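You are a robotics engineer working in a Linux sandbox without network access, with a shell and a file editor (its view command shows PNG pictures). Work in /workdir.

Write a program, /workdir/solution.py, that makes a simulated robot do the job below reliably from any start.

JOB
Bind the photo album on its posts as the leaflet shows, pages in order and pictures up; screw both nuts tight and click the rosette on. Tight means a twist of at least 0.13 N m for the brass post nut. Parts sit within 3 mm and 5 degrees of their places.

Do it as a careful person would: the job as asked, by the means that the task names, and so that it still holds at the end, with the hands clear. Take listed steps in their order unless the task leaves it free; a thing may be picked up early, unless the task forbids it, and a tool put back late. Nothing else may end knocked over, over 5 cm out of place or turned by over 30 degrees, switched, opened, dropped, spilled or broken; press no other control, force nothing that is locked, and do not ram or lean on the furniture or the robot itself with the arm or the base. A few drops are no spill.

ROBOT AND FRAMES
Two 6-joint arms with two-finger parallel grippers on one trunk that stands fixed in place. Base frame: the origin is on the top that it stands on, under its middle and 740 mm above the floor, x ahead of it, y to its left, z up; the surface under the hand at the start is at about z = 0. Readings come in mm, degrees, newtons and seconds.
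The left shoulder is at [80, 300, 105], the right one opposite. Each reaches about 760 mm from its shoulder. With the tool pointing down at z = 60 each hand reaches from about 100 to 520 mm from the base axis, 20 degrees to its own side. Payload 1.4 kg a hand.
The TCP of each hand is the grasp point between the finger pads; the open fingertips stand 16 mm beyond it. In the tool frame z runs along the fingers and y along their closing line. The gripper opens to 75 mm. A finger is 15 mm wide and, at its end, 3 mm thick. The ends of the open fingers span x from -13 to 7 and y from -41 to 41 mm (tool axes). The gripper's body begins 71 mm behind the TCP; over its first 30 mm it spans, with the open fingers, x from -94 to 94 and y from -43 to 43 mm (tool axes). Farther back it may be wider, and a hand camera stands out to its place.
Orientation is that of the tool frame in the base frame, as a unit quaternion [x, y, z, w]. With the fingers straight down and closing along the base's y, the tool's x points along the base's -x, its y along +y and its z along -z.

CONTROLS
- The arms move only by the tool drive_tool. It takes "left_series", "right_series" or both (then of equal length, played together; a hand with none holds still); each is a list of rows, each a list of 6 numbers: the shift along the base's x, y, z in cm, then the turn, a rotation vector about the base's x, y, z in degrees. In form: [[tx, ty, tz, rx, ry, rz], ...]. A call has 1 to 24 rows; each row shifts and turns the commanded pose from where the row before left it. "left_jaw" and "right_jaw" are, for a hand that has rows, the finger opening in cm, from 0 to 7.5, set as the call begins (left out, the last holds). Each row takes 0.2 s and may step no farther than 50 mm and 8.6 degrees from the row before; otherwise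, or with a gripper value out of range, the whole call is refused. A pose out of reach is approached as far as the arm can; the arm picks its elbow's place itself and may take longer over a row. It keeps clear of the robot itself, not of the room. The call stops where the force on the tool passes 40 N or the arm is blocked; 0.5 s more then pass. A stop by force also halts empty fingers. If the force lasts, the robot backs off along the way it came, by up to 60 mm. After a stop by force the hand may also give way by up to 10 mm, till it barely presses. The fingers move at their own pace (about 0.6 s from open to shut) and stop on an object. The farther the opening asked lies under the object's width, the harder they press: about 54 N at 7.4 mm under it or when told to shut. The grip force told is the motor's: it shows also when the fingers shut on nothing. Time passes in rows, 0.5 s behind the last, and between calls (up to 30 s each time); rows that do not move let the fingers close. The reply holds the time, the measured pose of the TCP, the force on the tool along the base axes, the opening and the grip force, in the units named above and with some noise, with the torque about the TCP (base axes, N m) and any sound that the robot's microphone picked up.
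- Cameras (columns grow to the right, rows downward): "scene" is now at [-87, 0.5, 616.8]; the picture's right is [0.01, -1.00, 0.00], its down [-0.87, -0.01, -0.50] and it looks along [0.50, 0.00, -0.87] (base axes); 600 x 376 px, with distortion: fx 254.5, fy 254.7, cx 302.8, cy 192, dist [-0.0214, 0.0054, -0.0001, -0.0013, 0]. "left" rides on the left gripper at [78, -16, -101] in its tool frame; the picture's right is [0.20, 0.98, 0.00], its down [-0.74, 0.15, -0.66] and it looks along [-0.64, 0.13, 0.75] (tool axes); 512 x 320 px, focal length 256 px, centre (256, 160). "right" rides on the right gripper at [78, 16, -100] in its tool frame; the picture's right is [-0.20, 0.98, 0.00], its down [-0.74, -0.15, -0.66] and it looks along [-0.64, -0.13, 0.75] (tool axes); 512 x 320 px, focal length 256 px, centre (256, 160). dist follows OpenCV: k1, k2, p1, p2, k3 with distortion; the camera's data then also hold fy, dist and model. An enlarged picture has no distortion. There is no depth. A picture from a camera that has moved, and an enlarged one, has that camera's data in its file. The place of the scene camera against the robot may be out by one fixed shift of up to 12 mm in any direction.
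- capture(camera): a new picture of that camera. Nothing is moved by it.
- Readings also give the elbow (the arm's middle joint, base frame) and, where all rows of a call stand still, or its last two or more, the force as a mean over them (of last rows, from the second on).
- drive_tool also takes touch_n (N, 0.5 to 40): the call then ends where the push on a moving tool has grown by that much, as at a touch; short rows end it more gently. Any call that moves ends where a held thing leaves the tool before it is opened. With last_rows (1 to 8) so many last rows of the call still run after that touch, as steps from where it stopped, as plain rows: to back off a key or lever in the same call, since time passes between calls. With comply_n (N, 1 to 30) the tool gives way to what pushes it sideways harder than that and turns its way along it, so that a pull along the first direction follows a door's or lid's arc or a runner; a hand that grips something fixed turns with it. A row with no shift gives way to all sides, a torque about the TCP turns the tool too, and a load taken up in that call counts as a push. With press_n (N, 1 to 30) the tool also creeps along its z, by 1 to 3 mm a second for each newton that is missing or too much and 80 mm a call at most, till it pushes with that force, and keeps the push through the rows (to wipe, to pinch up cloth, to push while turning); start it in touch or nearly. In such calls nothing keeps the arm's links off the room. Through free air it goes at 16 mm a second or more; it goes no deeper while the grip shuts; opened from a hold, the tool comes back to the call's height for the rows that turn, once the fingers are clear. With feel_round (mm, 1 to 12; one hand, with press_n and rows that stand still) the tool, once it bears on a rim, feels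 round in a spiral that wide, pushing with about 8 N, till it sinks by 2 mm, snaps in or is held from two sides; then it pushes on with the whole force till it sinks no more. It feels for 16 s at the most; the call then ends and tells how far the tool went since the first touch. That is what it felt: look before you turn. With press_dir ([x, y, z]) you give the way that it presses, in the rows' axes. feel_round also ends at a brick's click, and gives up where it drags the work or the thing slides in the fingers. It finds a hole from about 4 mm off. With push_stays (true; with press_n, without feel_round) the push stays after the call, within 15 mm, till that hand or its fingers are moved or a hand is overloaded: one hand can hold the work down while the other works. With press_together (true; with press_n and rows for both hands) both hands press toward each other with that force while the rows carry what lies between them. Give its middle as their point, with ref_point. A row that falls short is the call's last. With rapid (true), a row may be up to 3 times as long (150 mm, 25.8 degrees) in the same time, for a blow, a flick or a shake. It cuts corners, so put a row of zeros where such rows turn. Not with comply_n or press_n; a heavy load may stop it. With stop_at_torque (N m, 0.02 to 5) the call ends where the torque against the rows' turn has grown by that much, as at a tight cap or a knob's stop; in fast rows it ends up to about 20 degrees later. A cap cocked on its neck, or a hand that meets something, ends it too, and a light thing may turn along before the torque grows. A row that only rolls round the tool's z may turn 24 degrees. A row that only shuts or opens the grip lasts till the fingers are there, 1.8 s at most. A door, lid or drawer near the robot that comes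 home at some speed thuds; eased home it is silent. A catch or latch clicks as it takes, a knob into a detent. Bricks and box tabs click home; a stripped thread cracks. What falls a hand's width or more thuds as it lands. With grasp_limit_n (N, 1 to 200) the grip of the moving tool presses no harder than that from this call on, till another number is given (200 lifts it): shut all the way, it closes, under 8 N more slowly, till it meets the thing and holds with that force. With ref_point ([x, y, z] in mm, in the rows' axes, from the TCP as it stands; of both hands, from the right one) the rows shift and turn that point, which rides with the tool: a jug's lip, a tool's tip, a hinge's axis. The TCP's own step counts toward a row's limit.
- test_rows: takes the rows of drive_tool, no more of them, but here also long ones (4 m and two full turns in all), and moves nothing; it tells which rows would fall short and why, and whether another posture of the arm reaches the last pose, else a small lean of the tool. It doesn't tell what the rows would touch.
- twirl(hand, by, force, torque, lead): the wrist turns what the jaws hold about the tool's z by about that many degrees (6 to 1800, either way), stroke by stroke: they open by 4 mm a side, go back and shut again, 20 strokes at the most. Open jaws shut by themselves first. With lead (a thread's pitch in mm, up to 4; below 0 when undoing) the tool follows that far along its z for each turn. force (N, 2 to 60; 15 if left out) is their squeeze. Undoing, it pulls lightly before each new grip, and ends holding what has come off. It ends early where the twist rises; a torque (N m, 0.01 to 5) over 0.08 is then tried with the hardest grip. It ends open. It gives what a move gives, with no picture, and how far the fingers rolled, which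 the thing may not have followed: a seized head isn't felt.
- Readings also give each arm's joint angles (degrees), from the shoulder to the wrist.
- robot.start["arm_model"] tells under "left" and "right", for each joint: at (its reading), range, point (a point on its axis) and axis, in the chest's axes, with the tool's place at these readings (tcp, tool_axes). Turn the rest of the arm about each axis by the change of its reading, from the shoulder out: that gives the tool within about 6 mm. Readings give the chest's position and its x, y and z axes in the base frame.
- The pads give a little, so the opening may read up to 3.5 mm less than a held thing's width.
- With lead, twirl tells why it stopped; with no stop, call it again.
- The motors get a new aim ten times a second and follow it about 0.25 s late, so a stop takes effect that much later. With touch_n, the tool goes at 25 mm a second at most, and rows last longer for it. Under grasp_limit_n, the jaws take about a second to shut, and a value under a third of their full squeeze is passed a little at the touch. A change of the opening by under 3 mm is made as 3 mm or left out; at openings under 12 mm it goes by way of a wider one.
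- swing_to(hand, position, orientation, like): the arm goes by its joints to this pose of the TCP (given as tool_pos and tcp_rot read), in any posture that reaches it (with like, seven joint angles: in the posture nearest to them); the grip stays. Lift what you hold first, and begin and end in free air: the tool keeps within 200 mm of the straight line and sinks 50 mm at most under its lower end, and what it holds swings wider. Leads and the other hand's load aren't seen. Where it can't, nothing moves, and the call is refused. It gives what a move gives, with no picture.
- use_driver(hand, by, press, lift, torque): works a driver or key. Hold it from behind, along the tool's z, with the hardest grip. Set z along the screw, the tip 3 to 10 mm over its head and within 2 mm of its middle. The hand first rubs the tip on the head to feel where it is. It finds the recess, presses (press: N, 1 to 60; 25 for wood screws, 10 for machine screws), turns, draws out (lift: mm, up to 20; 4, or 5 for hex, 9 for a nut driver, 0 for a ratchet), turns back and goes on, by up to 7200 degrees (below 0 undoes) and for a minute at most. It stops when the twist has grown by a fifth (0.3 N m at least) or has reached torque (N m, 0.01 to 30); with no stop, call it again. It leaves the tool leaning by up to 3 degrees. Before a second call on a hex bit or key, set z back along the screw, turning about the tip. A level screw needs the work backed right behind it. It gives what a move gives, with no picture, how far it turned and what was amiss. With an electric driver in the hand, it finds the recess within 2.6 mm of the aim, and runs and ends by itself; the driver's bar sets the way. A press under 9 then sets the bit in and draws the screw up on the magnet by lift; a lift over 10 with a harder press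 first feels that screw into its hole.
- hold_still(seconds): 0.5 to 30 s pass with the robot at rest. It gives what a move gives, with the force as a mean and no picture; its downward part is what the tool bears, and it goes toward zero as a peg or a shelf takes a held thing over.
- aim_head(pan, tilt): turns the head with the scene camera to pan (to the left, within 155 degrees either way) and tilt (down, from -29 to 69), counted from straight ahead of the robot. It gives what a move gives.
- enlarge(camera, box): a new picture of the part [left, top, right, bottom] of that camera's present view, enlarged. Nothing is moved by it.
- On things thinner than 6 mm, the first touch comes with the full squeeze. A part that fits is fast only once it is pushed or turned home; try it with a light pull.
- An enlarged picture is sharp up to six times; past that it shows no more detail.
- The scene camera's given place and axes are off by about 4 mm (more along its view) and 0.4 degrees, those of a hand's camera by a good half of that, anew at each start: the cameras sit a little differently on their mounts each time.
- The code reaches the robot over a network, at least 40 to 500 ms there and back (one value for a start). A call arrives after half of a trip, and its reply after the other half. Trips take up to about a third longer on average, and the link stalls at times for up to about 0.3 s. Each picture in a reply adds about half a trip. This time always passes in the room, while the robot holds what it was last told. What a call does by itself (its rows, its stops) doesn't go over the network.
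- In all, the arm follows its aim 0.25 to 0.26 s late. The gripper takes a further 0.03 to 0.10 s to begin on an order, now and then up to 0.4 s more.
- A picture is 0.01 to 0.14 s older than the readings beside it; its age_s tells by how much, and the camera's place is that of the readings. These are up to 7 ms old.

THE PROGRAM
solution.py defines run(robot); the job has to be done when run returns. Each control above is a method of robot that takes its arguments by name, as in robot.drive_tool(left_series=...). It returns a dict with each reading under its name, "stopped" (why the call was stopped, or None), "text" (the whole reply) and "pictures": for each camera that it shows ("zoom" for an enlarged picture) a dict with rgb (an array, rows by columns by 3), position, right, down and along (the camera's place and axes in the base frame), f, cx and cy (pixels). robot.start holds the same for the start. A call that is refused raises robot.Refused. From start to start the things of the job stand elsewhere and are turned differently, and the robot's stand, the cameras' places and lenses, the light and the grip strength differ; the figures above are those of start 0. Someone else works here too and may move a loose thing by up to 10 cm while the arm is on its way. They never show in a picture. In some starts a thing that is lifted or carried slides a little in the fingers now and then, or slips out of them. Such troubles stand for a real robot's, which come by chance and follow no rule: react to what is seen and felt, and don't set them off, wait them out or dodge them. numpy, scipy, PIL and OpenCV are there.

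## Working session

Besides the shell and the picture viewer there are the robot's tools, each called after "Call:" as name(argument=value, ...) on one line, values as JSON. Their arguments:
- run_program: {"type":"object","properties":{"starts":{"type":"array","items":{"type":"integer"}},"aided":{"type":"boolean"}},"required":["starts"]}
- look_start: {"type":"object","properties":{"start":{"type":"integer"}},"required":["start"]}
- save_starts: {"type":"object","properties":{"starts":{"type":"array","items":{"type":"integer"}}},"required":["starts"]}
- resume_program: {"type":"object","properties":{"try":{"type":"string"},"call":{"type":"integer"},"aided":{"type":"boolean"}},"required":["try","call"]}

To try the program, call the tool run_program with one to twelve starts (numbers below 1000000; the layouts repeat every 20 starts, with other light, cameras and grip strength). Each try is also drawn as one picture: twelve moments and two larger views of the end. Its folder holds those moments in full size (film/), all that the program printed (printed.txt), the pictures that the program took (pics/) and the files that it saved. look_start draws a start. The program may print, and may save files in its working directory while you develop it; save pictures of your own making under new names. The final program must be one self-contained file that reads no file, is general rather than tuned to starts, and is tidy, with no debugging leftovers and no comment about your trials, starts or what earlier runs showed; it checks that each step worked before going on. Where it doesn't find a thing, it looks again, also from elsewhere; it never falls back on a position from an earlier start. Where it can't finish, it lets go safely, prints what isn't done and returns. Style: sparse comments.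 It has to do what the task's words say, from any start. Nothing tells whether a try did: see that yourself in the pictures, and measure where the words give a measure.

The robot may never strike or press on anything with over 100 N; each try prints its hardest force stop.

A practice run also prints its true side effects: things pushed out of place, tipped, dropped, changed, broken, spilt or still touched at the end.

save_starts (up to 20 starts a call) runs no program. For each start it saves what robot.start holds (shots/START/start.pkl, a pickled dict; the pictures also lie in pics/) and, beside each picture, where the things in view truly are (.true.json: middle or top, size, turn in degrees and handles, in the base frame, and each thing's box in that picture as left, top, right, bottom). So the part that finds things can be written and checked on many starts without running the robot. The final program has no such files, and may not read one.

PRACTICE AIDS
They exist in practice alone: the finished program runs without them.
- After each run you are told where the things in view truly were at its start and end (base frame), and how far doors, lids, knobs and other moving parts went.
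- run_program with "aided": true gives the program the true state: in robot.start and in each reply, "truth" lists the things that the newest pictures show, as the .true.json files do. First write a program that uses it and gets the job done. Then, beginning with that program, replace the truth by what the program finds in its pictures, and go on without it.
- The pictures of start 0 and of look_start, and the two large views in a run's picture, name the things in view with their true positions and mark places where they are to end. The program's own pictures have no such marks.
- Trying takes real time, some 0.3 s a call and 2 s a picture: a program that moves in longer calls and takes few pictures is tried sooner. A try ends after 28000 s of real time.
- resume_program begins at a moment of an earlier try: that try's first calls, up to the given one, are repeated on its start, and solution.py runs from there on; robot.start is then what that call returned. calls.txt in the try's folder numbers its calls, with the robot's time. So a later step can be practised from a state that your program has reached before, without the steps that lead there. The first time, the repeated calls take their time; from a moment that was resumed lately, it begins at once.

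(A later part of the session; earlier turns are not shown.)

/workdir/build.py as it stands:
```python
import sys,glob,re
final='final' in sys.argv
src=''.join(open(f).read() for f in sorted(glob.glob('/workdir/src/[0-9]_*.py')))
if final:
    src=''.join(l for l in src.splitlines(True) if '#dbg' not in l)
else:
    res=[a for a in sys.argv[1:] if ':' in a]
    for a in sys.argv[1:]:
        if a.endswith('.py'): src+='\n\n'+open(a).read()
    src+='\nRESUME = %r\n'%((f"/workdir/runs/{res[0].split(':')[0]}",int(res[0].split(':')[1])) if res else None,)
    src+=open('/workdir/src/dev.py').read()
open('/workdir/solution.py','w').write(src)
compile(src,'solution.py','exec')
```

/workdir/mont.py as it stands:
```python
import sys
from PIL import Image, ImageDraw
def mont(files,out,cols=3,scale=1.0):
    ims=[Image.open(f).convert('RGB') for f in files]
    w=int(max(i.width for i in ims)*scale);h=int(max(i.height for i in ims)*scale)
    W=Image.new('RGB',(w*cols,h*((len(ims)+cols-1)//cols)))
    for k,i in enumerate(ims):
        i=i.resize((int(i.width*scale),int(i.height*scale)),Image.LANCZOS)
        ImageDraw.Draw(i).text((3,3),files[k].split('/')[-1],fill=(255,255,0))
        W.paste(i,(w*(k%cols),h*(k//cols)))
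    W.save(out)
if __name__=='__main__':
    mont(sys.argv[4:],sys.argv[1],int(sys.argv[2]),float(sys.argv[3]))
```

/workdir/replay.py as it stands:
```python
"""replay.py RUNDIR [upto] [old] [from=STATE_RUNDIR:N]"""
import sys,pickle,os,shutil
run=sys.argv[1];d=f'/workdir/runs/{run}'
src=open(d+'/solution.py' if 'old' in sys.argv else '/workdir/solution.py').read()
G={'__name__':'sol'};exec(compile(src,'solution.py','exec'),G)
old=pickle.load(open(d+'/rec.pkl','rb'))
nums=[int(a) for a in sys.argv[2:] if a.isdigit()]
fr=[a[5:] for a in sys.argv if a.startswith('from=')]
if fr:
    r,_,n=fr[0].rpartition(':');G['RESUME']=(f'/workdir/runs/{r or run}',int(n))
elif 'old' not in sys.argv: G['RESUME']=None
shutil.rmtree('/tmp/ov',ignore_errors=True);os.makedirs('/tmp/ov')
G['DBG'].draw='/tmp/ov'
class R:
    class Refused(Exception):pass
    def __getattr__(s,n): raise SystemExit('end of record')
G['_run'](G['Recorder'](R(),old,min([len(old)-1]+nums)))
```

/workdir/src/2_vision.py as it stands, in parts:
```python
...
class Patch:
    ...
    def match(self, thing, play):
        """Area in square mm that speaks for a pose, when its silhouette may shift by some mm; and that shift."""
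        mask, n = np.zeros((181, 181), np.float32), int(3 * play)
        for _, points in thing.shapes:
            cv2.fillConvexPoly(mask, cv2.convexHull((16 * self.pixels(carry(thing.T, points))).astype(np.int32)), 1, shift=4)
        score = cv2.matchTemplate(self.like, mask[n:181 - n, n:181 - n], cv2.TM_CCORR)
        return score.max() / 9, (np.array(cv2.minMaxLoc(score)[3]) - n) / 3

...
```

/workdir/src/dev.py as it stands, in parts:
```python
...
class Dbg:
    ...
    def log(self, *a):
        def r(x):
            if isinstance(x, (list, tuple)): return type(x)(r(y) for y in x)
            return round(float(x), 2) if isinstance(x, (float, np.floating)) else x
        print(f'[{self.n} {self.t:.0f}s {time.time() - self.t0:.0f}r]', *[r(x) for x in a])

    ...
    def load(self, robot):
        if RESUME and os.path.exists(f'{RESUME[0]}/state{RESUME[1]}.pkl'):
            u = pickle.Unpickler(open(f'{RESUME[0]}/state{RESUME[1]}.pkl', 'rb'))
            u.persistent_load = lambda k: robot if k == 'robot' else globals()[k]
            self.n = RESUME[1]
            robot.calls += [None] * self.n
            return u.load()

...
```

```bash
cd /workdir && python3 build.py && grep -n -E "^Trouble|SAVED" runs/033_start34/log.txt | head -40; n=$(grep -n "^Trouble" runs/033_start34/log.txt | head -1 | cut -d: -f1); sed -n "$((n-45)),$((n+1))p" runs/033_start34/log.txt | grep -v "track" | cut -c1-200
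```

```text
1:[0 0s 0r] SAVED 0
29:[20 12s 20r] SAVED 20
45:[24 12s 26r] SAVED 24
60:[38 46s 48r] SAVED 38
75:[51 70s 64r] SAVED 51
114:[108 123s 132r] SAVED 108
143:[152 172s 197r] SAVED 152
176:[200 219s 255r] SAVED 200
209:[252 276s 332r] SAVED 252
238:[294 315s 387r] SAVED 294
288:Trouble with the spacer part: the spacer part sticks on the posts.
300:[376 412s 534r] SAVED 376
322:Trouble with the spacer part: the spacer part sticks on the posts.
334:[406 459s 573r] SAVED 406
358:Trouble with the spacer part: the spacer part sticks on the posts.
370:[436 506s 606r] SAVED 436
388:Trouble with the spacer part: the spacer part sticks on the posts.
400:[466 553s 644r] SAVED 466
422:Trouble with the spacer part: the spacer part sticks on the posts.
434:[496 600s 683r] SAVED 496
451:Trouble with the spacer part: the spacer part sticks on the posts.
[299 324s 393r] locate left 0 (262, 0.98)
[299 324s 393r] cam left miss [ 0.89  1.14 -1.29  0.25 -0.14  0.08] sd [0.51 0.6  0.99]
[299 324s 393r] refind spacer [-0.11  0.41  0.07  0.01 -0.    0.01] (120, 0.85) [1.0, 1.0]
[300 326s 394r] at grip [-0.34 -0.63  0.68  0.14 -0.2   0.1 ] [ 3.6 -4.   0.6]
[301 328s 397r] gripped spacer 15.1 [-2.9  3.  -0.1]
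[307 339s 412r] locate right 0 (280, 0.65)
[307 339s 412r] cam right miss [-0.68 -0.38 -0.47 -0.05 -0.28 -0.04] sd [1.12 0.77 1.25]
[308 339s 412r] in hand [ 0.76 -1.29  0.12  0.32 -0.61  0.04] (82, 0.85) 15.1
[310 339s 414r] posts [360.17 133.23   8.99] -0.14 [(29, 1.0), (31, 1.0)] top [ 0.72 -0.57 19.49 -0.02 -0.04 -0.11] [(452, 0.97), (298, 0.84)]
[313 343s 418r] miss [-3.21 -3.94 19.55 -1.4  -3.96 18.14] 0.89 [-3.3  1.  -2. ]
[316 345s 422r] miss [0.39 0.24 2.39 0.63 0.24 1.98] 0.33 [ 0.  -0.5  1.8]
[319 347s 428r] miss [ 1.02  0.83 -3.41  0.51  0.83 -3.25] 0.17 [-0.5  0.3  1.1]
[322 350s 433r] miss [1.5  0.27 0.34 0.9  0.27 0.66] 0.21 [ 2.5 -1.3  0.2]
[325 351s 436r] miss [0.87 0.97 1.83 0.43 0.97 2.18] 0.31 [ 2.1 -0.5 -0.4]
[328 353s 440r] miss [-0.69  0.46  3.17 -0.5   0.46  3.05] 0.27 [-0.5  0.5 -1.2]
[331 356s 446r] miss [-0.43 -0.22 -0.94 -0.17 -0.22 -1.17] 0.13 [0.5 1.6 1.2]
[334 358s 454r] miss [-0.31 -0.31 -4.95  0.   -0.31 -5.25] 0.4 [0.2 0.4 0.8]
[337 360s 463r] low -24.65 [  0.95  -0.63 -11.7    1.23  -0.63 -12.01] 0.18 [ 0.  -0.2 20. ]
[352 374s 501r] hanging 0.0 [ 0.24 -0.13 -0.65 -0.47  0.64 -0.08] [(8, 0.03), (5, 0.03)]
[352 374s 501r] hanging 6.0 [-0.02 -0.06  8.23 -0.18 -0.4  -0.13] [(14, 0.06), (7, 0.05)]
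[352 374s 501r] hanging 12.0 [-1.   -0.15 11.52 -1.81 -0.88  0.23] [(11, 0.05), (12, 0.08)]
[352 374s 501r] hanging 18.0 [ 2.37 -0.86 22.49 -0.03  1.98 -0.03] [(224, 0.95), (133, 0.9)]
[355 380s 506r]    reply left stopped in row 4 (left hand): the force on the tool changed by as much as was asked; the commanded pose now lies on the row's line, as far along as the tool got {'stopped
[359 383s 511r] hanging 0.0 [ 0.31 -0.15 -0.76 -0.73  0.07 -0.08] [(7, 0.03), (4, 0.03)]
[359 383s 511r] hanging 6.0 [ 0.17 -0.14  7.92 -0.06 -0.31  0.05] [(17, 0.07), (3, 0.02)]
[359 383s 511r] hanging 12.0 [-1.06  0.08 11.43 -1.76 -0.72  0.25] [(12, 0.05), (12, 0.08)]
[359 383s 511r] hanging 18.0 [ 2.54 -0.87 22.41 -0.04  0.6  -0.03] [(223, 0.94), (131, 0.89)]
[362 389s 516r]    reply left stopped in row 4 (left hand): the force on the tool changed by as much as was asked; the commanded pose now lies on the row's line, as far along as the tool got {'stopped
[366 392s 520r] hanging 0.0 [ 0.21 -0.12 -0.7  -0.71  0.92 -0.04] [(12, 0.05), (0, 0.0)]
[366 392s 520r] hanging 6.0 [-0.09 -0.14  8.27 -0.21 -0.19 -0.12] [(16, 0.07), (5, 0.03)]
[366 392s 520r] hanging 12.0 [-1.17 -0.12 11.49 -1.85 -1.36  0.06] [(12, 0.05), (10, 0.07)]
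[366 392s 520r] hanging 18.0 [ 2.54 -0.94 22.42 -0.04  0.73 -0.03] [(224, 0.95), (128, 0.87)]
[369 398s 525r]    reply left stopped in row 3 (left hand): the force on the tool changed by as much as was asked; the commanded pose now lies on the row's line, as far along as the tool got {'stopped
Trouble with the spacer part: the spacer part sticks on the posts.
[370 399s 528r] TROUBLE Traceback (most recent call last):
```

```bash
cd /workdir && cat > /tmp/tr.py <<'E'
import pickle,sys
run=sys.argv[1]; word=sys.argv[2].split(','); ns=[int(a) for a in sys.argv[3:]]
c=pickle.load(open(f'/workdir/runs/{run}/rec.pkl','rb'))
for n in ns:
    r=c[n][2] if n else c[0]
    for t in r.get('truth',[]):
        if any(w in t['name'] for w in word): print(n,t['name'],t.get('centre'),t.get('yaw'),t.get('tilt'))
E
python3 /tmp/tr.py 033_start34 spacer,back,post 310 337 352 | head -40; python3 replay.py 033_start34 352 old from=:294 >/dev/null 2>&1; ls /tmp/ov | tail -8; python3 mont.py /tmp/m.png 2 0.7 /tmp/ov/0336.png /tmp/ov/0337.png /tmp/ov/0351.png /tmp/ov/0352.png
```

```text
310 brown spacer strip [369.0, 137.0, 19.0] -90.0 0
310 brown spacer strip [369.0, 137.0, 26.0] -90.0 0
310 brown spacer strip [368.0, 287.0, 84.0] -90.0 0
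310 brown spacer strip [455.0, 137.0, 21.0] -90.0 0
310 brown spacer strip [505.0, 137.0, 21.0] -90.0 0
310 brass post nut [168.0, 292.0, 7.0] 41.0 180
310 brass post nut [250.0, 234.0, 16.0] -1.0 0
310 teal back cover [349.0, 137.0, 37.0] -90.0 0
337 brown spacer strip [369.0, 137.0, 19.0] -90.0 0
337 brown spacer strip [369.0, 137.0, 26.0] -90.0 0
337 brown spacer strip [370.0, 137.0, 55.0] -90.0 1
337 brown spacer strip [455.0, 137.0, 21.0] -90.0 0
337 brown spacer strip [505.0, 137.0, 21.0] -90.0 0
337 brass post nut [168.0, 292.0, 7.0] 41.0 180
337 brass post nut [250.0, 234.0, 16.0] -1.0 0
337 teal back cover [350.0, 137.0, 36.0] -90.0 0
352 brown spacer strip [370.0, 137.0, 19.0] -90.0 0
352 brown spacer strip [370.0, 137.0, 26.0] -90.0 0
352 brown spacer strip [371.0, 136.0, 55.0] -90.0 2
352 brown spacer strip [455.0, 137.0, 21.0] -90.0 0
352 brown spacer strip [505.0, 137.0, 21.0] -90.0 0
352 brass post nut [168.0, 292.0, 7.0] 41.0 180
352 brass post nut [250.0, 234.0, 16.0] -1.0 0
352 teal back cover [351.0, 137.0, 37.0] -90.0 0
0339.png
0340.png
0342.png
0343.png
0345.png
0346.png
0351.png
0352.png
```

View /tmp/m.png

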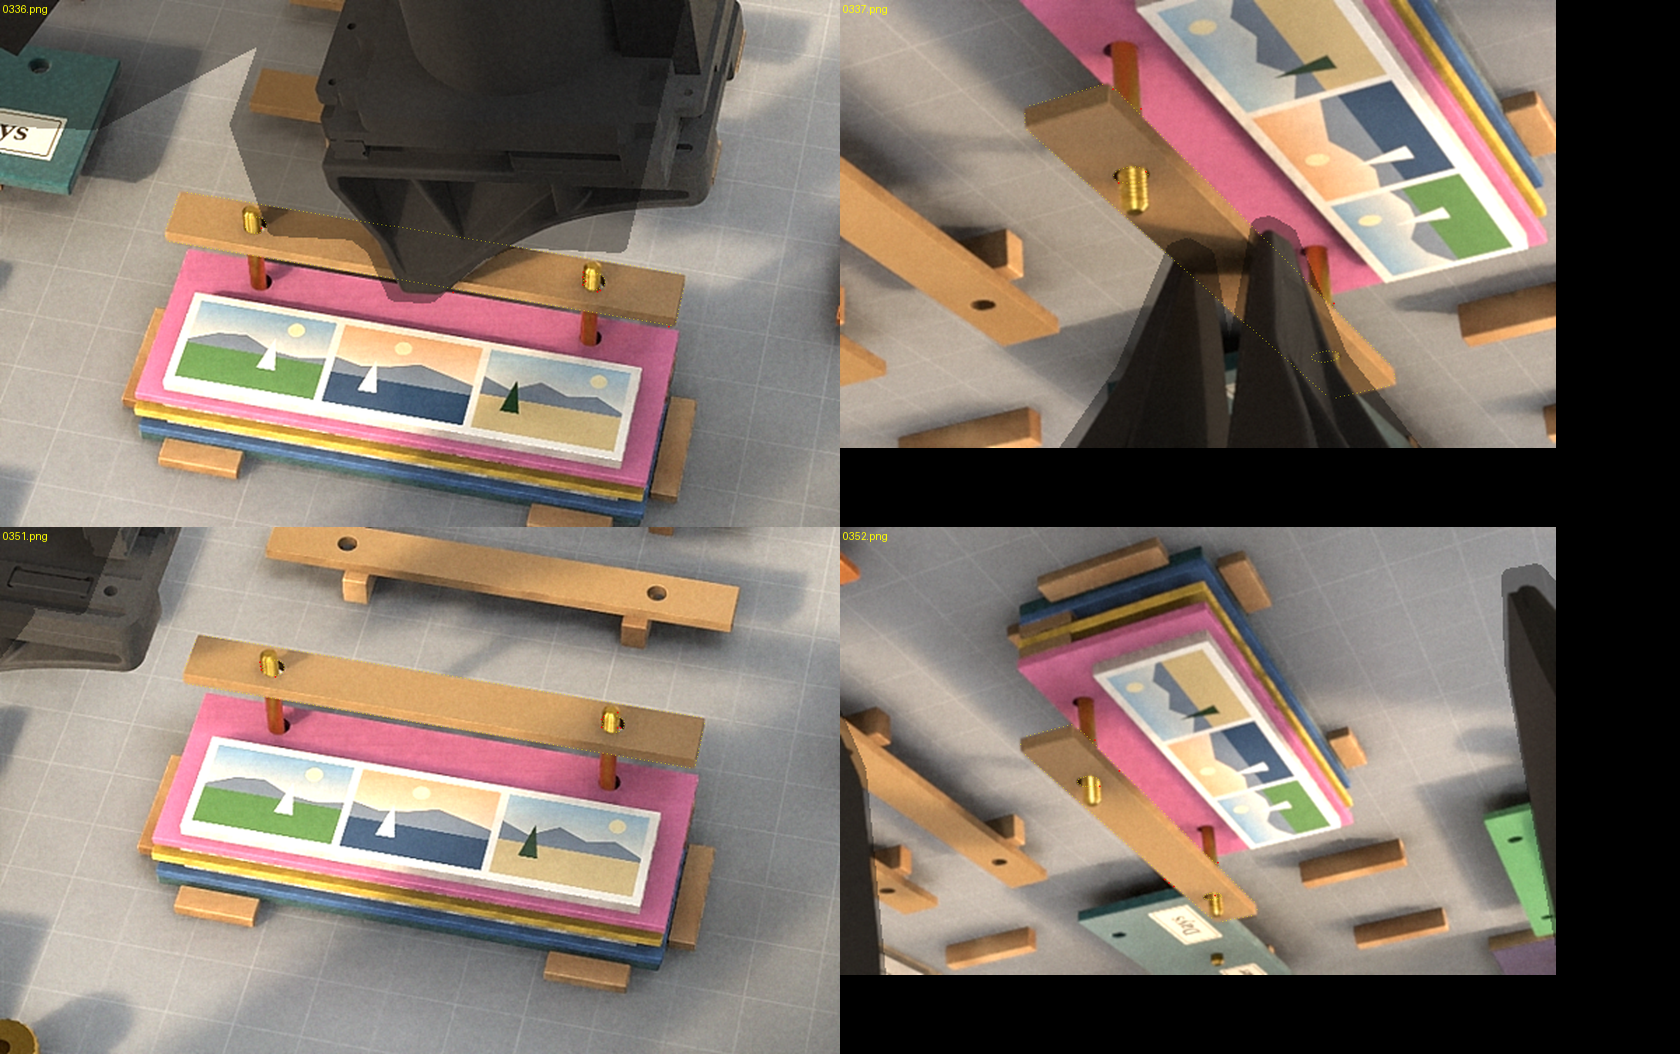

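```bash
cd /workdir && cat > /tmp/low.py <<'E'
import re,glob,sys,numpy as np
rows=[]
for f in sorted(glob.glob(f'/workdir/runs/{sys.argv[1]}_start*/log.txt')):
    kind=side=None;prev=None
    for l in open(f):
        m=re.match(r'\[(\d+) .*?\] (grips|miss|low) (.*)',l)
        if not m: continue
        if m[2]=='grips': kind,side=m[3].split()[:2]; continue
        v=[float(x) for x in re.findall(r'-?\d+\.?\d*',m[3])]
        if m[2]=='low': v=v[1:]
        z=(v[2]+v[5])/2
        if prev is not None and m[2]=='low' and prev[0]>-11:
            rows.append((f.split('start')[1][:2],m[1],kind,side,prev[1],z,v,prev[0]))
        prev=(z,v)
print(len(rows))
for r in rows:
    if r[5]>-14 or r[6][9]>12: print(r[:4],'before',np.round(r[4][:6],1),'after',np.round(r[6],1))
o=np.array([max(np.hypot(r[4][0],r[4][1]),np.hypot(r[4][3],r[4][4])) for r in rows]);print(np.percentile(o,[10,50,90,100]))
o=np.array([max(np.hypot(r[6][0],r[6][1]),np.hypot(r[6][3],r[6][4])) for r in rows]);print(np.percentile(o,[10,50,90,100]))
E
python3 /tmp/low.py 033 | cut -c1-200
```

```text
100
('20', '86', 'blue', 'left') before [ 0.7  0.4 -9.3  1.   0.4 -9.3] after [  1.1   0.6 -11.4   1.3   0.6 -11.2   2.6  -3.8  -1.3  16.5]
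('20', '172', 'yellow', 'right') before [-0.1 -0.2 -4.3 -0.1 -0.2 -4.7] after [  0.    0.8 -11.3   0.2   0.8 -11.4   0.6   1.8   2.4  10.5]
('23', '170', 'yellow', 'right') before [-0.8 -1.4 -7.1 -0.7 -1.4 -7.5] after [ -0.4  -1.2 -11.2  -0.3  -1.2 -11.4   0.5   0.6   1.6  11.6]
('23', '238', 'spacer', 'right') before [-0.1 -0.3 -8.9  0.1 -0.3 -9.3] after [  1.1   1.3 -14.7   0.7   1.3 -11.8   1.6   1.   -2.5   9.6]
('23', '404', 'spacer', 'left') before [  0.1   0.4 -10.9  -0.3   0.4 -10.6] after [  0.8  -0.4 -13.3   0.5  -0.4 -13.4   0.    1.   -1.1   0.6]
('23', '522', 'cover', 'left') before [-0.1  0.4 -5.7  0.3  0.4 -5.4] after [ 0.   0.5 -9.7 -0.2  0.5 -9.9  0.2  3.5 -3.2  0. ]
('24', '264', 'pink', 'left') before [ 0.4  0.9 -9.   0.6  0.9 -8.8] after [  0.8   1.  -11.5   1.1   1.  -11.8   2.6  -2.3  -1.   14.4]
('24', '412', 'spacer', 'right') before [-0.5 -0.7 -5.  -0.4 -0.7 -5.1] after [ -0.6  -0.8 -11.2  -0.4  -0.8 -11.2   0.8   3.5   2.1  11.8]
('24', '506', 'spacer', 'left') before [  0.1   0.  -10.3  -0.    0.  -10.2] after [  0.7  -0.4 -13.9   0.5  -0.4 -14.    0.1   0.5   0.7   1.3]
('24', '592', 'spacer', 'left') before [ 0.   0.  -7.   0.2  0.  -7. ] after [  0.3  -0.2 -10.8   0.2  -0.2 -10.8   0.2  -0.2   0.4   0.7]
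('28', '364', 'spacer', 'left') before [ 0.7  0.2 -4.2  0.4  0.2 -4.2] after [  0.7   1.1 -12.2   0.5   1.1 -12.4   0.8   0.9  -0.9  17.1]
('28', '457', 'spacer', 'left') before [ 0.2  0.8 -7.3  0.6  0.7 -4.8] after [ -0.1   0.1 -13.7   0.8   0.1 -13.7   0.3   3.1  -2.1  10.5]
('28', '536', 'spacer', 'left') before [ 0.1 -0.4 -7.6  0.  -0.4 -7.9] after [  0.2  -0.1 -13.9   0.2  -0.1 -13.    1.    0.5  -0.5   3.4]
('28', '570', 'cover', 'left') before [-0.2 -0.1 -4.3 -0.1 -0.1 -4.5] after [-0.1  0.5 -8.8 -0.   0.5 -8.8  0.1 -0.9 -0.2  0.9]
('30', '295', 'pink', 'left') before [-0.6  0.9 -6.8 -0.4  0.9 -6.9] after [  0.1   1.6 -11.6   0.6   1.6 -12.    2.   -2.9  -5.2  18.7]
('31', '408', 'spacer', 'left') before [-0.4 -0.6 -6.9 -0.  -0.6 -6.9] after [ -0.2  -0.1 -12.6   0.1  -0.1 -12.4   0.5   0.3  -1.1   7.4]
('33', '198', 'yellow', 'right') before [ 0.2  0.  -6.6  0.1  0.  -6.8] after [  0.6   0.4 -11.6   0.4   0.4 -11.6   1.    0.   -0.2  15.1]
('33', '334', 'pink', 'left') before [ 0.  -0.5 -7.   0.1 -0.5 -7. ] after [  0.   -0.9 -11.3   0.3  -0.9 -11.5   4.8  -0.2  -1.6  14.8]
('33', '389', 'spacer', 'right') before [ 0.4 -0.4 -5.9  0.7 -0.4 -5.5] after [  0.   -0.9 -11.3   0.5  -0.9 -11.3   1.4   2.5   1.2  11.8]
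('33', '485', 'spacer', 'left') before [-0.4 -0.4 -4.7 -0.2 -0.4 -4.6] after [ -0.   -0.7 -12.    0.1  -0.7 -11.8   0.2  -1.1   0.2  11.2]
('33', '530', 'orange', 'right') before [ -0.8   0.6 -11.   -1.    0.6 -10.9] after [ -0.7   0.5 -11.1  -0.9   0.5 -11.3   0.3   3.4   4.4   5.5]
('33', '578', 'spacer', 'left') before [ 0.7 -0.5 -6.6  0.5 -0.5 -6.8] after [  0.5   0.7 -12.6   0.2   0.7 -12.7   0.4   2.4  -0.4   0.7]
('33', '612', 'cover', 'left') before [-0.3  0.6 -5.  -0.7  0.6 -5.2] after [-0.6  0.6 -7.2 -0.7  0.6 -7.4  0.4 -0.4  1.3  0.7]
('33', '615', 'cover', 'left') before [-0.6  0.6 -7.2 -0.7  0.6 -7.4] after [-0.6  0.5 -9.7 -0.8  0.5 -9.7  0.  -2.6  2.2 -0.2]
('34', '94', 'blue', 'left') before [ 0.4 -0.4 -4.8  0.3 -0.4 -5. ] after [  0.8  -0.2 -10.8   1.   -0.2 -10.7   3.4  -0.8  -1.9  14.2]
('34', '337', 'spacer', 'left') before [-0.3 -0.3 -5.   0.  -0.3 -5.2] after [  1.   -0.6 -11.7   1.2  -0.6 -12.    0.2   0.   -0.2  20. ]
('37', '307', 'pink', 'left') before [ 0.2  0.1 -4.2  0.3  0.1 -4.2] after [  0.8   0.8 -11.2   0.9   0.8 -11.3   0.5  -0.2  -2.9  13.6]
('37', '448', 'spacer', 'left') before [ 1.   0.9 -5.5  1.   0.9 -5.3] after [  1.    0.9 -12.1   1.    0.9 -13.1   0.6  -0.7   1.7   4.2]
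('37', '528', 'spacer', 'left') before [ 0.2 -0.1 -4.  -0.3 -0.1 -3.8] after [ 0.7  0.2 -9.5  0.1  0.2 -9.4  0.2 -0.7 -0.9  1.8]
('37', '558', 'cover', 'left') before [-0.4 -0.  -4.2 -0.5 -0.  -4.1] after [-0.1 -0.5 -8.4 -0.  -0.5 -8.5  0.2 -0.6 -0.3  1.2]
('38', '261', 'pink', 'left') before [ 0.8  0.5 -7.4  0.5  0.5 -7.1] after [  1.2   0.8 -10.8   1.1   0.8 -11.2   6.1  -1.3  -2.1  15.7]
('38', '393', 'spacer', 'left') before [ 0.1 -0.4 -8.6  0.  -0.4 -8.8] after [  0.8  -0.4 -11.4   0.9  -0.6 -16.4   2.8   0.5  -1.5   5.1]
('38', '469', 'spacer', 'left') before [ 0.2  0.4 -5.5  0.   0.4 -5.1] after [ 0.2  0.9 -9.6  0.2  0.9 -9.9  0.2  3.1 -0.7  0.5]
('39', '286', 'spacer', 'left') before [ 0.  -0.4 -4.4 -0.  -0.4 -4.4] after [  0.3  -0.6 -12.    0.2  -0.6 -12.1   0.6   0.5  -3.   15.9]
('39', '356', 'spacer', 'left') before [-0.  -0.2 -4.5 -0.1 -0.2 -4.4] after [  0.5  -0.4 -12.2   0.5  -0.4 -12.4   0.3   1.6  -2.2  11.6]
[0.26824204 0.68183349 1.09485915 1.59326708]
[0.3723861  0.83372512 1.38519866 1.74642492]
```

```bash
cd /workdir && for s in 23 24 26 37; do echo == $s; n=$(grep -n "does not go on the posts" runs/033_start$s/log.txt | head -1 | cut -d: -f1); sed -n "$((n-34)),$((n))p" runs/033_start$s/log.txt | grep -E "miss \[|grips|Trouble" | grep -v " cam " | cut -c1-150; done
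```

```text
== 23
[161 200s 213r] miss [-1.82  1.84 17.35 -1.31  1.84 17.35] 0.84 [-4.  -4.3 -2.2]
[164 203s 217r] miss [ 0.28 -0.83  1.07  0.49 -0.84  0.35] 0.41 [-3.6 -3.8 -2.1]
[167 206s 222r] miss [-0.83 -1.36 -7.1  -0.73 -1.36 -7.48] 0.22 [ 3.1  4.9 -0.2]
[181 220s 244r] grips spacer right -6.57 [ 0.   -7.29 12.7 ] -90.0 20.0 36.0
[197 239s 266r] miss [-8.1   4.39 21.78 -1.28  4.05 17.19] 3.97 [-3.9 -5.3 -1.1]
[200 242s 273r] miss [-1.62  1.55  3.33 -4.16  1.47  0.26] 1.78 [2.9 5.  8.9]
[203 245s 281r] miss [ 3.4   1.03 -0.4  -0.43  0.96  0.34] 0.47 [1.3 3.  4.5]
[206 247s 289r] miss [ 1.5  -1.33 -2.95  0.63 -1.34 -3.06] 0.34 [2.7 2.8 1. ]
[209 250s 297r] miss [ 1.06 -1.5   0.19  1.23 -1.5  -0.26] 0.51 [ 0.   0.  -1.4]
Trouble with the spacer part: the spacer part does not go on the posts.
== 24
[258 299s 362r] miss [ 0.69  0.62 -2.29  0.67  0.62 -2.06] 0.2 [ 0.9 -0.5  1.4]
[261 302s 367r] miss [ 0.45  0.93 -8.96  0.61  0.93 -8.83] 0.07 [ 2.  -2.5  0.3]
[278 318s 413r] grips spacer right -6.51 [ 0.   -7.29 12.7 ] -90.0 20.0 36.0
[297 340s 441r] miss [-3.26  0.36 18.28  0.67  0.27 16.29] 1.81 [-5.2 -3.1 -1.6]
[300 343s 448r] miss [ 1.64 -0.18 -0.19  0.09 -0.2   1.05] 1.51 [3.  4.3 4.7]
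[303 345s 457r] miss [ 1.73 -0.23 -0.19  0.34 -0.24  0.29] 0.57 [4.2 4.3 2.3]
[306 348s 464r] miss [ 1.58 -0.18 -0.1   0.83 -0.18 -0.5 ] 0.49 [4.2 3.7 0.7]
Trouble with the spacer part: the spacer part does not go on the posts.
== 26
[128 132s 138r] miss [-1.45 -0.47 12.68 -0.13 -0.48 12.36] 0.35 [-2.1  0.8 -0.4]
[131 134s 141r] miss [-1.35  1.4   0.47 -0.72  1.39  1.31] 0.84 [-1.6  1.5 -0.8]
[134 136s 144r] miss [-0.23  0.96  0.69  0.28  0.95  1.19] 0.51 [ 1.4 -1.2  0.3]
[137 137s 147r] miss [ 0.44  1.18 -2.29  0.67  1.18 -2.43] 0.49 [ 3.3 -1.7  0.3]
[140 139s 152r] miss [1.89 0.51 3.3  1.24 0.51 2.96] 0.63 [ 1.6 -0.9  1.1]
[143 140s 154r] miss [ 0.19  0.08  2.29 -0.14  0.08  2.54] 0.42 [-3.1  1.7 -1. ]
[146 142s 158r] miss [-1.06  0.59 -2.91 -1.09  0.59 -2.98] 0.36 [ 3.  -1.4  5.1]
[149 143s 163r] miss [-0.94  0.72 -3.16 -0.91  0.72 -3.18] 0.72 [ 1.7 -1.6 13.9]
[152 145s 167r] miss [-0.68  0.95 -3.31 -0.68  0.95 -3.3 ] 0.65 [-1.7 -2.6 19.3]
[155 147s 171r] miss [-0.65  0.82 -3.2  -1.32  0.82 -2.45] 1.63 [-2.  -3.4 24.8]
[158 148s 176r] miss [-0.2   1.35 -3.34 -0.28  1.35 -3.4 ] 0.35 [-3.3 -3.  17.5]
Trouble with the spacer part: the spacer part does not go on the posts.
== 37
[78 94s 90r] miss [-0.15  0.81  0.01 -0.51  0.81  0.52] 0.31 [ 2.2 -2.   0.7]
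[81 96s 93r] miss [ 0.17 -0.28 -2.2   0.22 -0.28 -2.64] 0.27 [ 0.3 -0.6  0.6]
[84 98s 96r] miss [-0.04 -0.18 -6.44  0.03 -0.18 -6.72] 0.17 [ 0.3 -1.2  0.7]
[98 111s 111r] grips spacer right -6.55 [ 0.   -7.29 12.7 ] -90.0 20.0 36.0
[117 131s 131r] miss [-5.46  4.91 18.7  -0.81  4.76 16.01] 3.21 [-4.5 -3.8 -0.8]
[120 133s 135r] miss [ 1.16  2.13 -0.45 -3.52  2.02  0.34] 1.51 [2.5 4.2 5.3]
[123 135s 141r] miss [ 2.01 -1.2  -0.47  0.34 -1.22 -0.9 ] 0.3 [-2.5 -1.7 -1.5]
[126 137s 147r] miss [ 1.5  -1.61  0.09  1.41 -1.61 -0.35] 0.72 [ 2.6  0.6 -0.5]
Trouble with the spacer part: the spacer part does not go on the posts.
```

```bash
cd /workdir && for s in 37 38; do echo == $s; n=$(grep -n "cannot be gripped" runs/033_start$s/log.txt | head -1 | cut -d: -f1); sed -n "1,$((n))p" runs/033_start$s/log.txt | grep -E "plan |   round|Trouble|reply|gripped|holds|set down" | tail -26 | cut -c1-210; done
```

```text
== 37
    raise Trouble(f'the {thing.kind} part does not go on the posts')
<run_path>.Trouble: the spacer part does not go on the posts
[286 287s 366r] gripped pink 54.9 [-2.  -0.6  0.4]
[336 332s 438r] gripped spacer 15.0 [-0.7 -0.3  0.4]
[378 369s 491r] gripped green 54.9 [ 0.2 -0.7 -0.2]
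[424 410s 540r] gripped spacer 15.0 [ 1.3 -1.1  0.7]
[466 451s 613r] gripped orange 55.0 [2.3 0.4 1.7]
[507 490s 662r] gripped spacer 14.9 [0.2 0.1 0.5]
[540 520s 706r] gripped cover 55.0 [0.5 0.3 0. ]
[566 543s 738r] plan nut [ 180.75 -100.13   10.24] [-1. -0.  0.] left -179.99 38.0 0 -38.0 0 (array([220.75,  -4.96,  27.31]), 270.0)
[568 548s 742r]    round nut [ 180.02 -100.61   17.18] [-1.   -0.05  0.  ] (51, 0.53) 86.9
[570 552s 747r]    round nut [ 179.21 -100.81   17.33] [-1.   -0.05  0.  ] (52, 0.58) 88.23
[573 559s 751r] gripped nut 19.3 [ 0.5 -0.3  0.8]
[575 562s 754r]    reply left stopped in row 4 (left hand): the held thing left the tool; the commanded pose is now the measured one {'stopped in row 4 (left hand)': 'the held thing left the tool; the commanded
[576 562s 755r] holds 6.7 [-3.6  -0.88 10.36] [-2.17  0.86 -0.74 -0.25  0.05 -0.2 ] (0, 0.0)
Trouble with the first nut: the nut part slipped out of the fingers.
    reply = self.drive(self.rows(self.path(q)), jaw)
    raise Trouble(f'the {lost.kind} part slipped out of the fingers')
<run_path>.Trouble: the nut part slipped out of the fingers
[583 575s 763r] plan nut [401.87 127.8   18.5 ] [0. 0. 1.] left 30 0 0 None 0 True
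[585 578s 766r]    round nut [401.94 127.5   18.64] [ 0. -0.  1.] (64, 0.7) 185.78
[587 580s 768r]    round nut [402.38 127.64  17.95] [ 0. -0.  1.] (62, 0.7) 183.01
[592 588s 773r] gripped nut 19.7 [-3.   1.3 -0.9]
[595 591s 777r] holds 19.7 [-1.5  -1.37  9.15] [ 1.37 -0.7   1.39  0.41  0.17 -0.12] (33, 0.44)
[703 776s 1190r]    round nut [186.41 -96.09  11.42] [-0.41  0.16  0.9 ] (58, 0.66) 167.75
Trouble with the second nut: the nut cannot be gripped where it lies.
== 38
[680 845s 1343r]    round nut [143.77 259.73   9.61] [0. 0. 1.] (51, 0.5) 173.37
[681 847s 1344r]    reply left None {'left hand out of reach, approached as far as the arm can': "row 3 (row 3: the arm would meet the robot's body; short by 4.0 mm and 0.0 degrees)"}
[682 848s 1344r]    reply left None {'left hand out of reach, approached as far as the arm can': "row 1 (row 1: the arm would meet the robot's body; short by 4.0 mm and 0.0 degrees)"}
[683 849s 1345r]    reply left None {'left hand out of reach, approached as far as the arm can': "row 1 (row 1: the arm would meet the robot's body; short by 4.0 mm and 0.0 degrees)"}
[684 850s 1345r]    reply left None {'left hand out of reach, approached as far as the arm can': "row 1 (row 1: the arm would meet the robot's body; short by 3.0 mm and 0.0 degrees)"}
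[685 851s 1346r]    reply left None {'left hand out of reach, approached as far as the arm can': "row 1 (row 1: the arm would meet the robot's body; short by 3.0 mm and 0.0 degrees)"}
[686 854s 1347r] gripped nut 19.7 [0.4 0.  0.1]
[689 857s 1350r] holds 19.7 [-3.82  0.56 21.41] [ 0.19  0.56  0.72 -0.02  0.41 -0.12] (49, 0.52)
[694 867s 1363r]    reply left stopped in row 4 (left hand): the force on the tool changed by as much as was asked; the commanded pose now lies on the row's line, as far along as the tool got {'stopped in row 4
[694 867s 1363r] set down [-0.01  1.55  9.16  0.82 -0.27 -0.45] [-1.5  2.1  0.2]
[701 878s 1370r]    round nut [258.79  81.89  15.41] [-0.  0.  1.] (52, 0.69) 180.92
[702 878s 1372r] plan nut [257.03  81.55  18.5 ] [-0.  0.  1.] left 45 0 0 None 0 True
[704 884s 1375r]    round nut [256.39  79.33  18.88] [-0.  0.  1.] (64, 0.67) 183.16
[706 886s 1378r]    round nut [256.39  79.33  18.88] [ 0.44 -0.6  -0.67] (0, 0.0) -176.11
[713 894s 1385r]    round nut [333.28  61.71  14.15] [ 0. -0. -1.] (29, 0.55) 170.86
[715 894s 1389r] plan nut [333.73  61.76  13.5 ] [ 0. -0. -1.] right 105 -38.0 0 38.0 0 True
[716 894s 1390r] plan nut [333.73  61.76  13.5 ] [ 0. -0. -1.] right 75 -38.0 0 38.0 1 True
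[717 894s 1392r] plan nut [333.73  61.76  13.5 ] [ 0. -0. -1.] right 45 -38.0 0 38.0 2 True
[719 894s 1394r] plan nut [333.73  61.76  13.5 ] [ 0. -0. -1.] left 30 -38.0 0 38.0 3 (array([214.96, 171.79,  30.75]), 240.0)
[722 908s 1397r]    round nut [329.95  60.76  19.48] [ 0.74 -0.08 -0.67] (69, 0.64) 170.01
[725 910s 1399r] plan nut [329.95  60.76  19.48] [ 0.74 -0.08 -0.67] left -6.0 0 0 -38.0 0 (array([224.2 , 187.8 ,  26.83]), 240.0)
[727 914s 1401r]    round nut [328.61  60.65  19.33] [ 0.73 -0.15 -0.67] (47, 0.54) 174.55
[729 917s 1403r]    round nut [328.94  59.74  20.15] [ 0.73 -0.15 -0.67] (51, 0.61) 168.1
[735 927s 1410r] gripped nut 0.0 [-1.  -0.2  0. ]
[741 934s 1416r]    round nut [310.32  47.28  15.86] [ 0.8  -0.58 -0.1 ] (34, 0.65) 161.38
Trouble with the second nut: the nut cannot be gripped where it lies.
```

```bash
cd /workdir && python3 /tmp/tr.py 033_start37 nut 568 570 576 580 703; echo; python3 /tmp/tr.py 033_start38 nut 680 689 701 704 713 722 727 729 741;  python3 replay.py 033_start37 704 old from=:564 >/dev/null 2>&1; ls /tmp/ov | tail -3; grep -n SAVED runs/033_start37/log.txt | tail -8;  grep -n SAVED runs/033_start38/log.txt | tail -8; sed -n '/^\[666 /,/^\[680 /p' runs/033_start38/log.txt | grep -E "plan|round" | cut -c1-200
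```

```text
568 brass post nut [187.0, -99.0, 10.0] -88.0 90
568 brass post nut [406.0, 128.0, 16.0] 126.0 0
570 brass post nut [187.0, -99.0, 10.0] -88.0 90
570 brass post nut [406.0, 128.0, 16.0] 126.0 0
576 brass post nut [192.0, -95.0, 9.0] -72.0 32
576 brass post nut [406.0, 128.0, 16.0] 126.0 0
580 brass post nut [192.0, -94.0, 9.0] -72.0 31
580 brass post nut [406.0, 128.0, 16.0] 126.0 0
703 brass post nut [192.0, -94.0, 9.0] -71.0 28
703 brass post nut [370.0, 36.0, 61.0] -56.0 0

680 brass post nut [150.0, 266.0, 7.0] -58.0 0
680 brass post nut [371.0, 137.0, 61.0] -156.0 0
689 brass post nut [150.0, 265.0, 73.0] -59.0 2
689 brass post nut [371.0, 137.0, 61.0] -156.0 0
701 brass post nut [261.0, 88.0, 16.0] -179.0 0
701 brass post nut [371.0, 137.0, 61.0] -156.0 0
704 brass post nut [261.0, 88.0, 16.0] -179.0 0
704 brass post nut [371.0, 137.0, 61.0] -156.0 0
713 brass post nut [332.0, 68.0, 22.0] -38.0 117
713 brass post nut [371.0, 137.0, 61.0] -156.0 0
722 brass post nut [332.0, 68.0, 22.0] -38.0 117
722 brass post nut [371.0, 137.0, 61.0] -156.0 0
727 brass post nut [332.0, 68.0, 22.0] -38.0 117
727 brass post nut [371.0, 137.0, 61.0] -156.0 0
729 brass post nut [332.0, 68.0, 22.0] -38.0 117
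729 brass post nut [371.0, 137.0, 61.0] -156.0 0
741 brass post nut [311.0, 55.0, 19.0] -124.0 90
741 brass post nut [371.0, 137.0, 61.0] -156.0 0
0691.png
0698.png
0703.png
481:[582 575s 762r] SAVED 582
496:[595 591s 777r] SAVED 595
550:[698 767s 1184r] SAVED 698
571:[706 781s 1192r] SAVED 706
587:[709 784s 1194r] SAVED 709
603:[711 787s 1195r] SAVED 711
619:[713 789s 1196r] SAVED 713
635:[715 792s 1197r] SAVED 715
383:[529 603s 798r] SAVED 529
398:[542 627s 816r] SAVED 542
457:[653 826s 1328r] SAVED 653
544:[747 941s 1420r] SAVED 747
560:[750 945s 1422r] SAVED 750
576:[752 948s 1424r] SAVED 752
592:[754 951s 1425r] SAVED 754
608:[756 953s 1426r] SAVED 756
```

```bash
cd /workdir && cat > /tmp/pics.py <<'E'
import pickle,sys,cv2,os
run=sys.argv[1]; c=pickle.load(open(f'/workdir/runs/{run}/rec.pkl','rb'))
out=[]
for n in map(int,sys.argv[2:]):
    for k,p in (c[n][2].get('pictures') or {}).items():
        f=f'/tmp/p_{n}.png'; cv2.imwrite(f,cv2.imdecode(p['rgb'],1)[...,::-1]); out.append(f)
os.system(f'python3 /workdir/mont.py /tmp/m.png {min(3,len(out))} 1.0 '+' '.join(out))
E
python3 /tmp/pics.py 033_start38 704 706 713 722 729 741; cp /tmp/m.png /tmp/m2.png; python3 /tmp/pics.py 033_start37 568 570 576 703
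```

```text
(no output)
```

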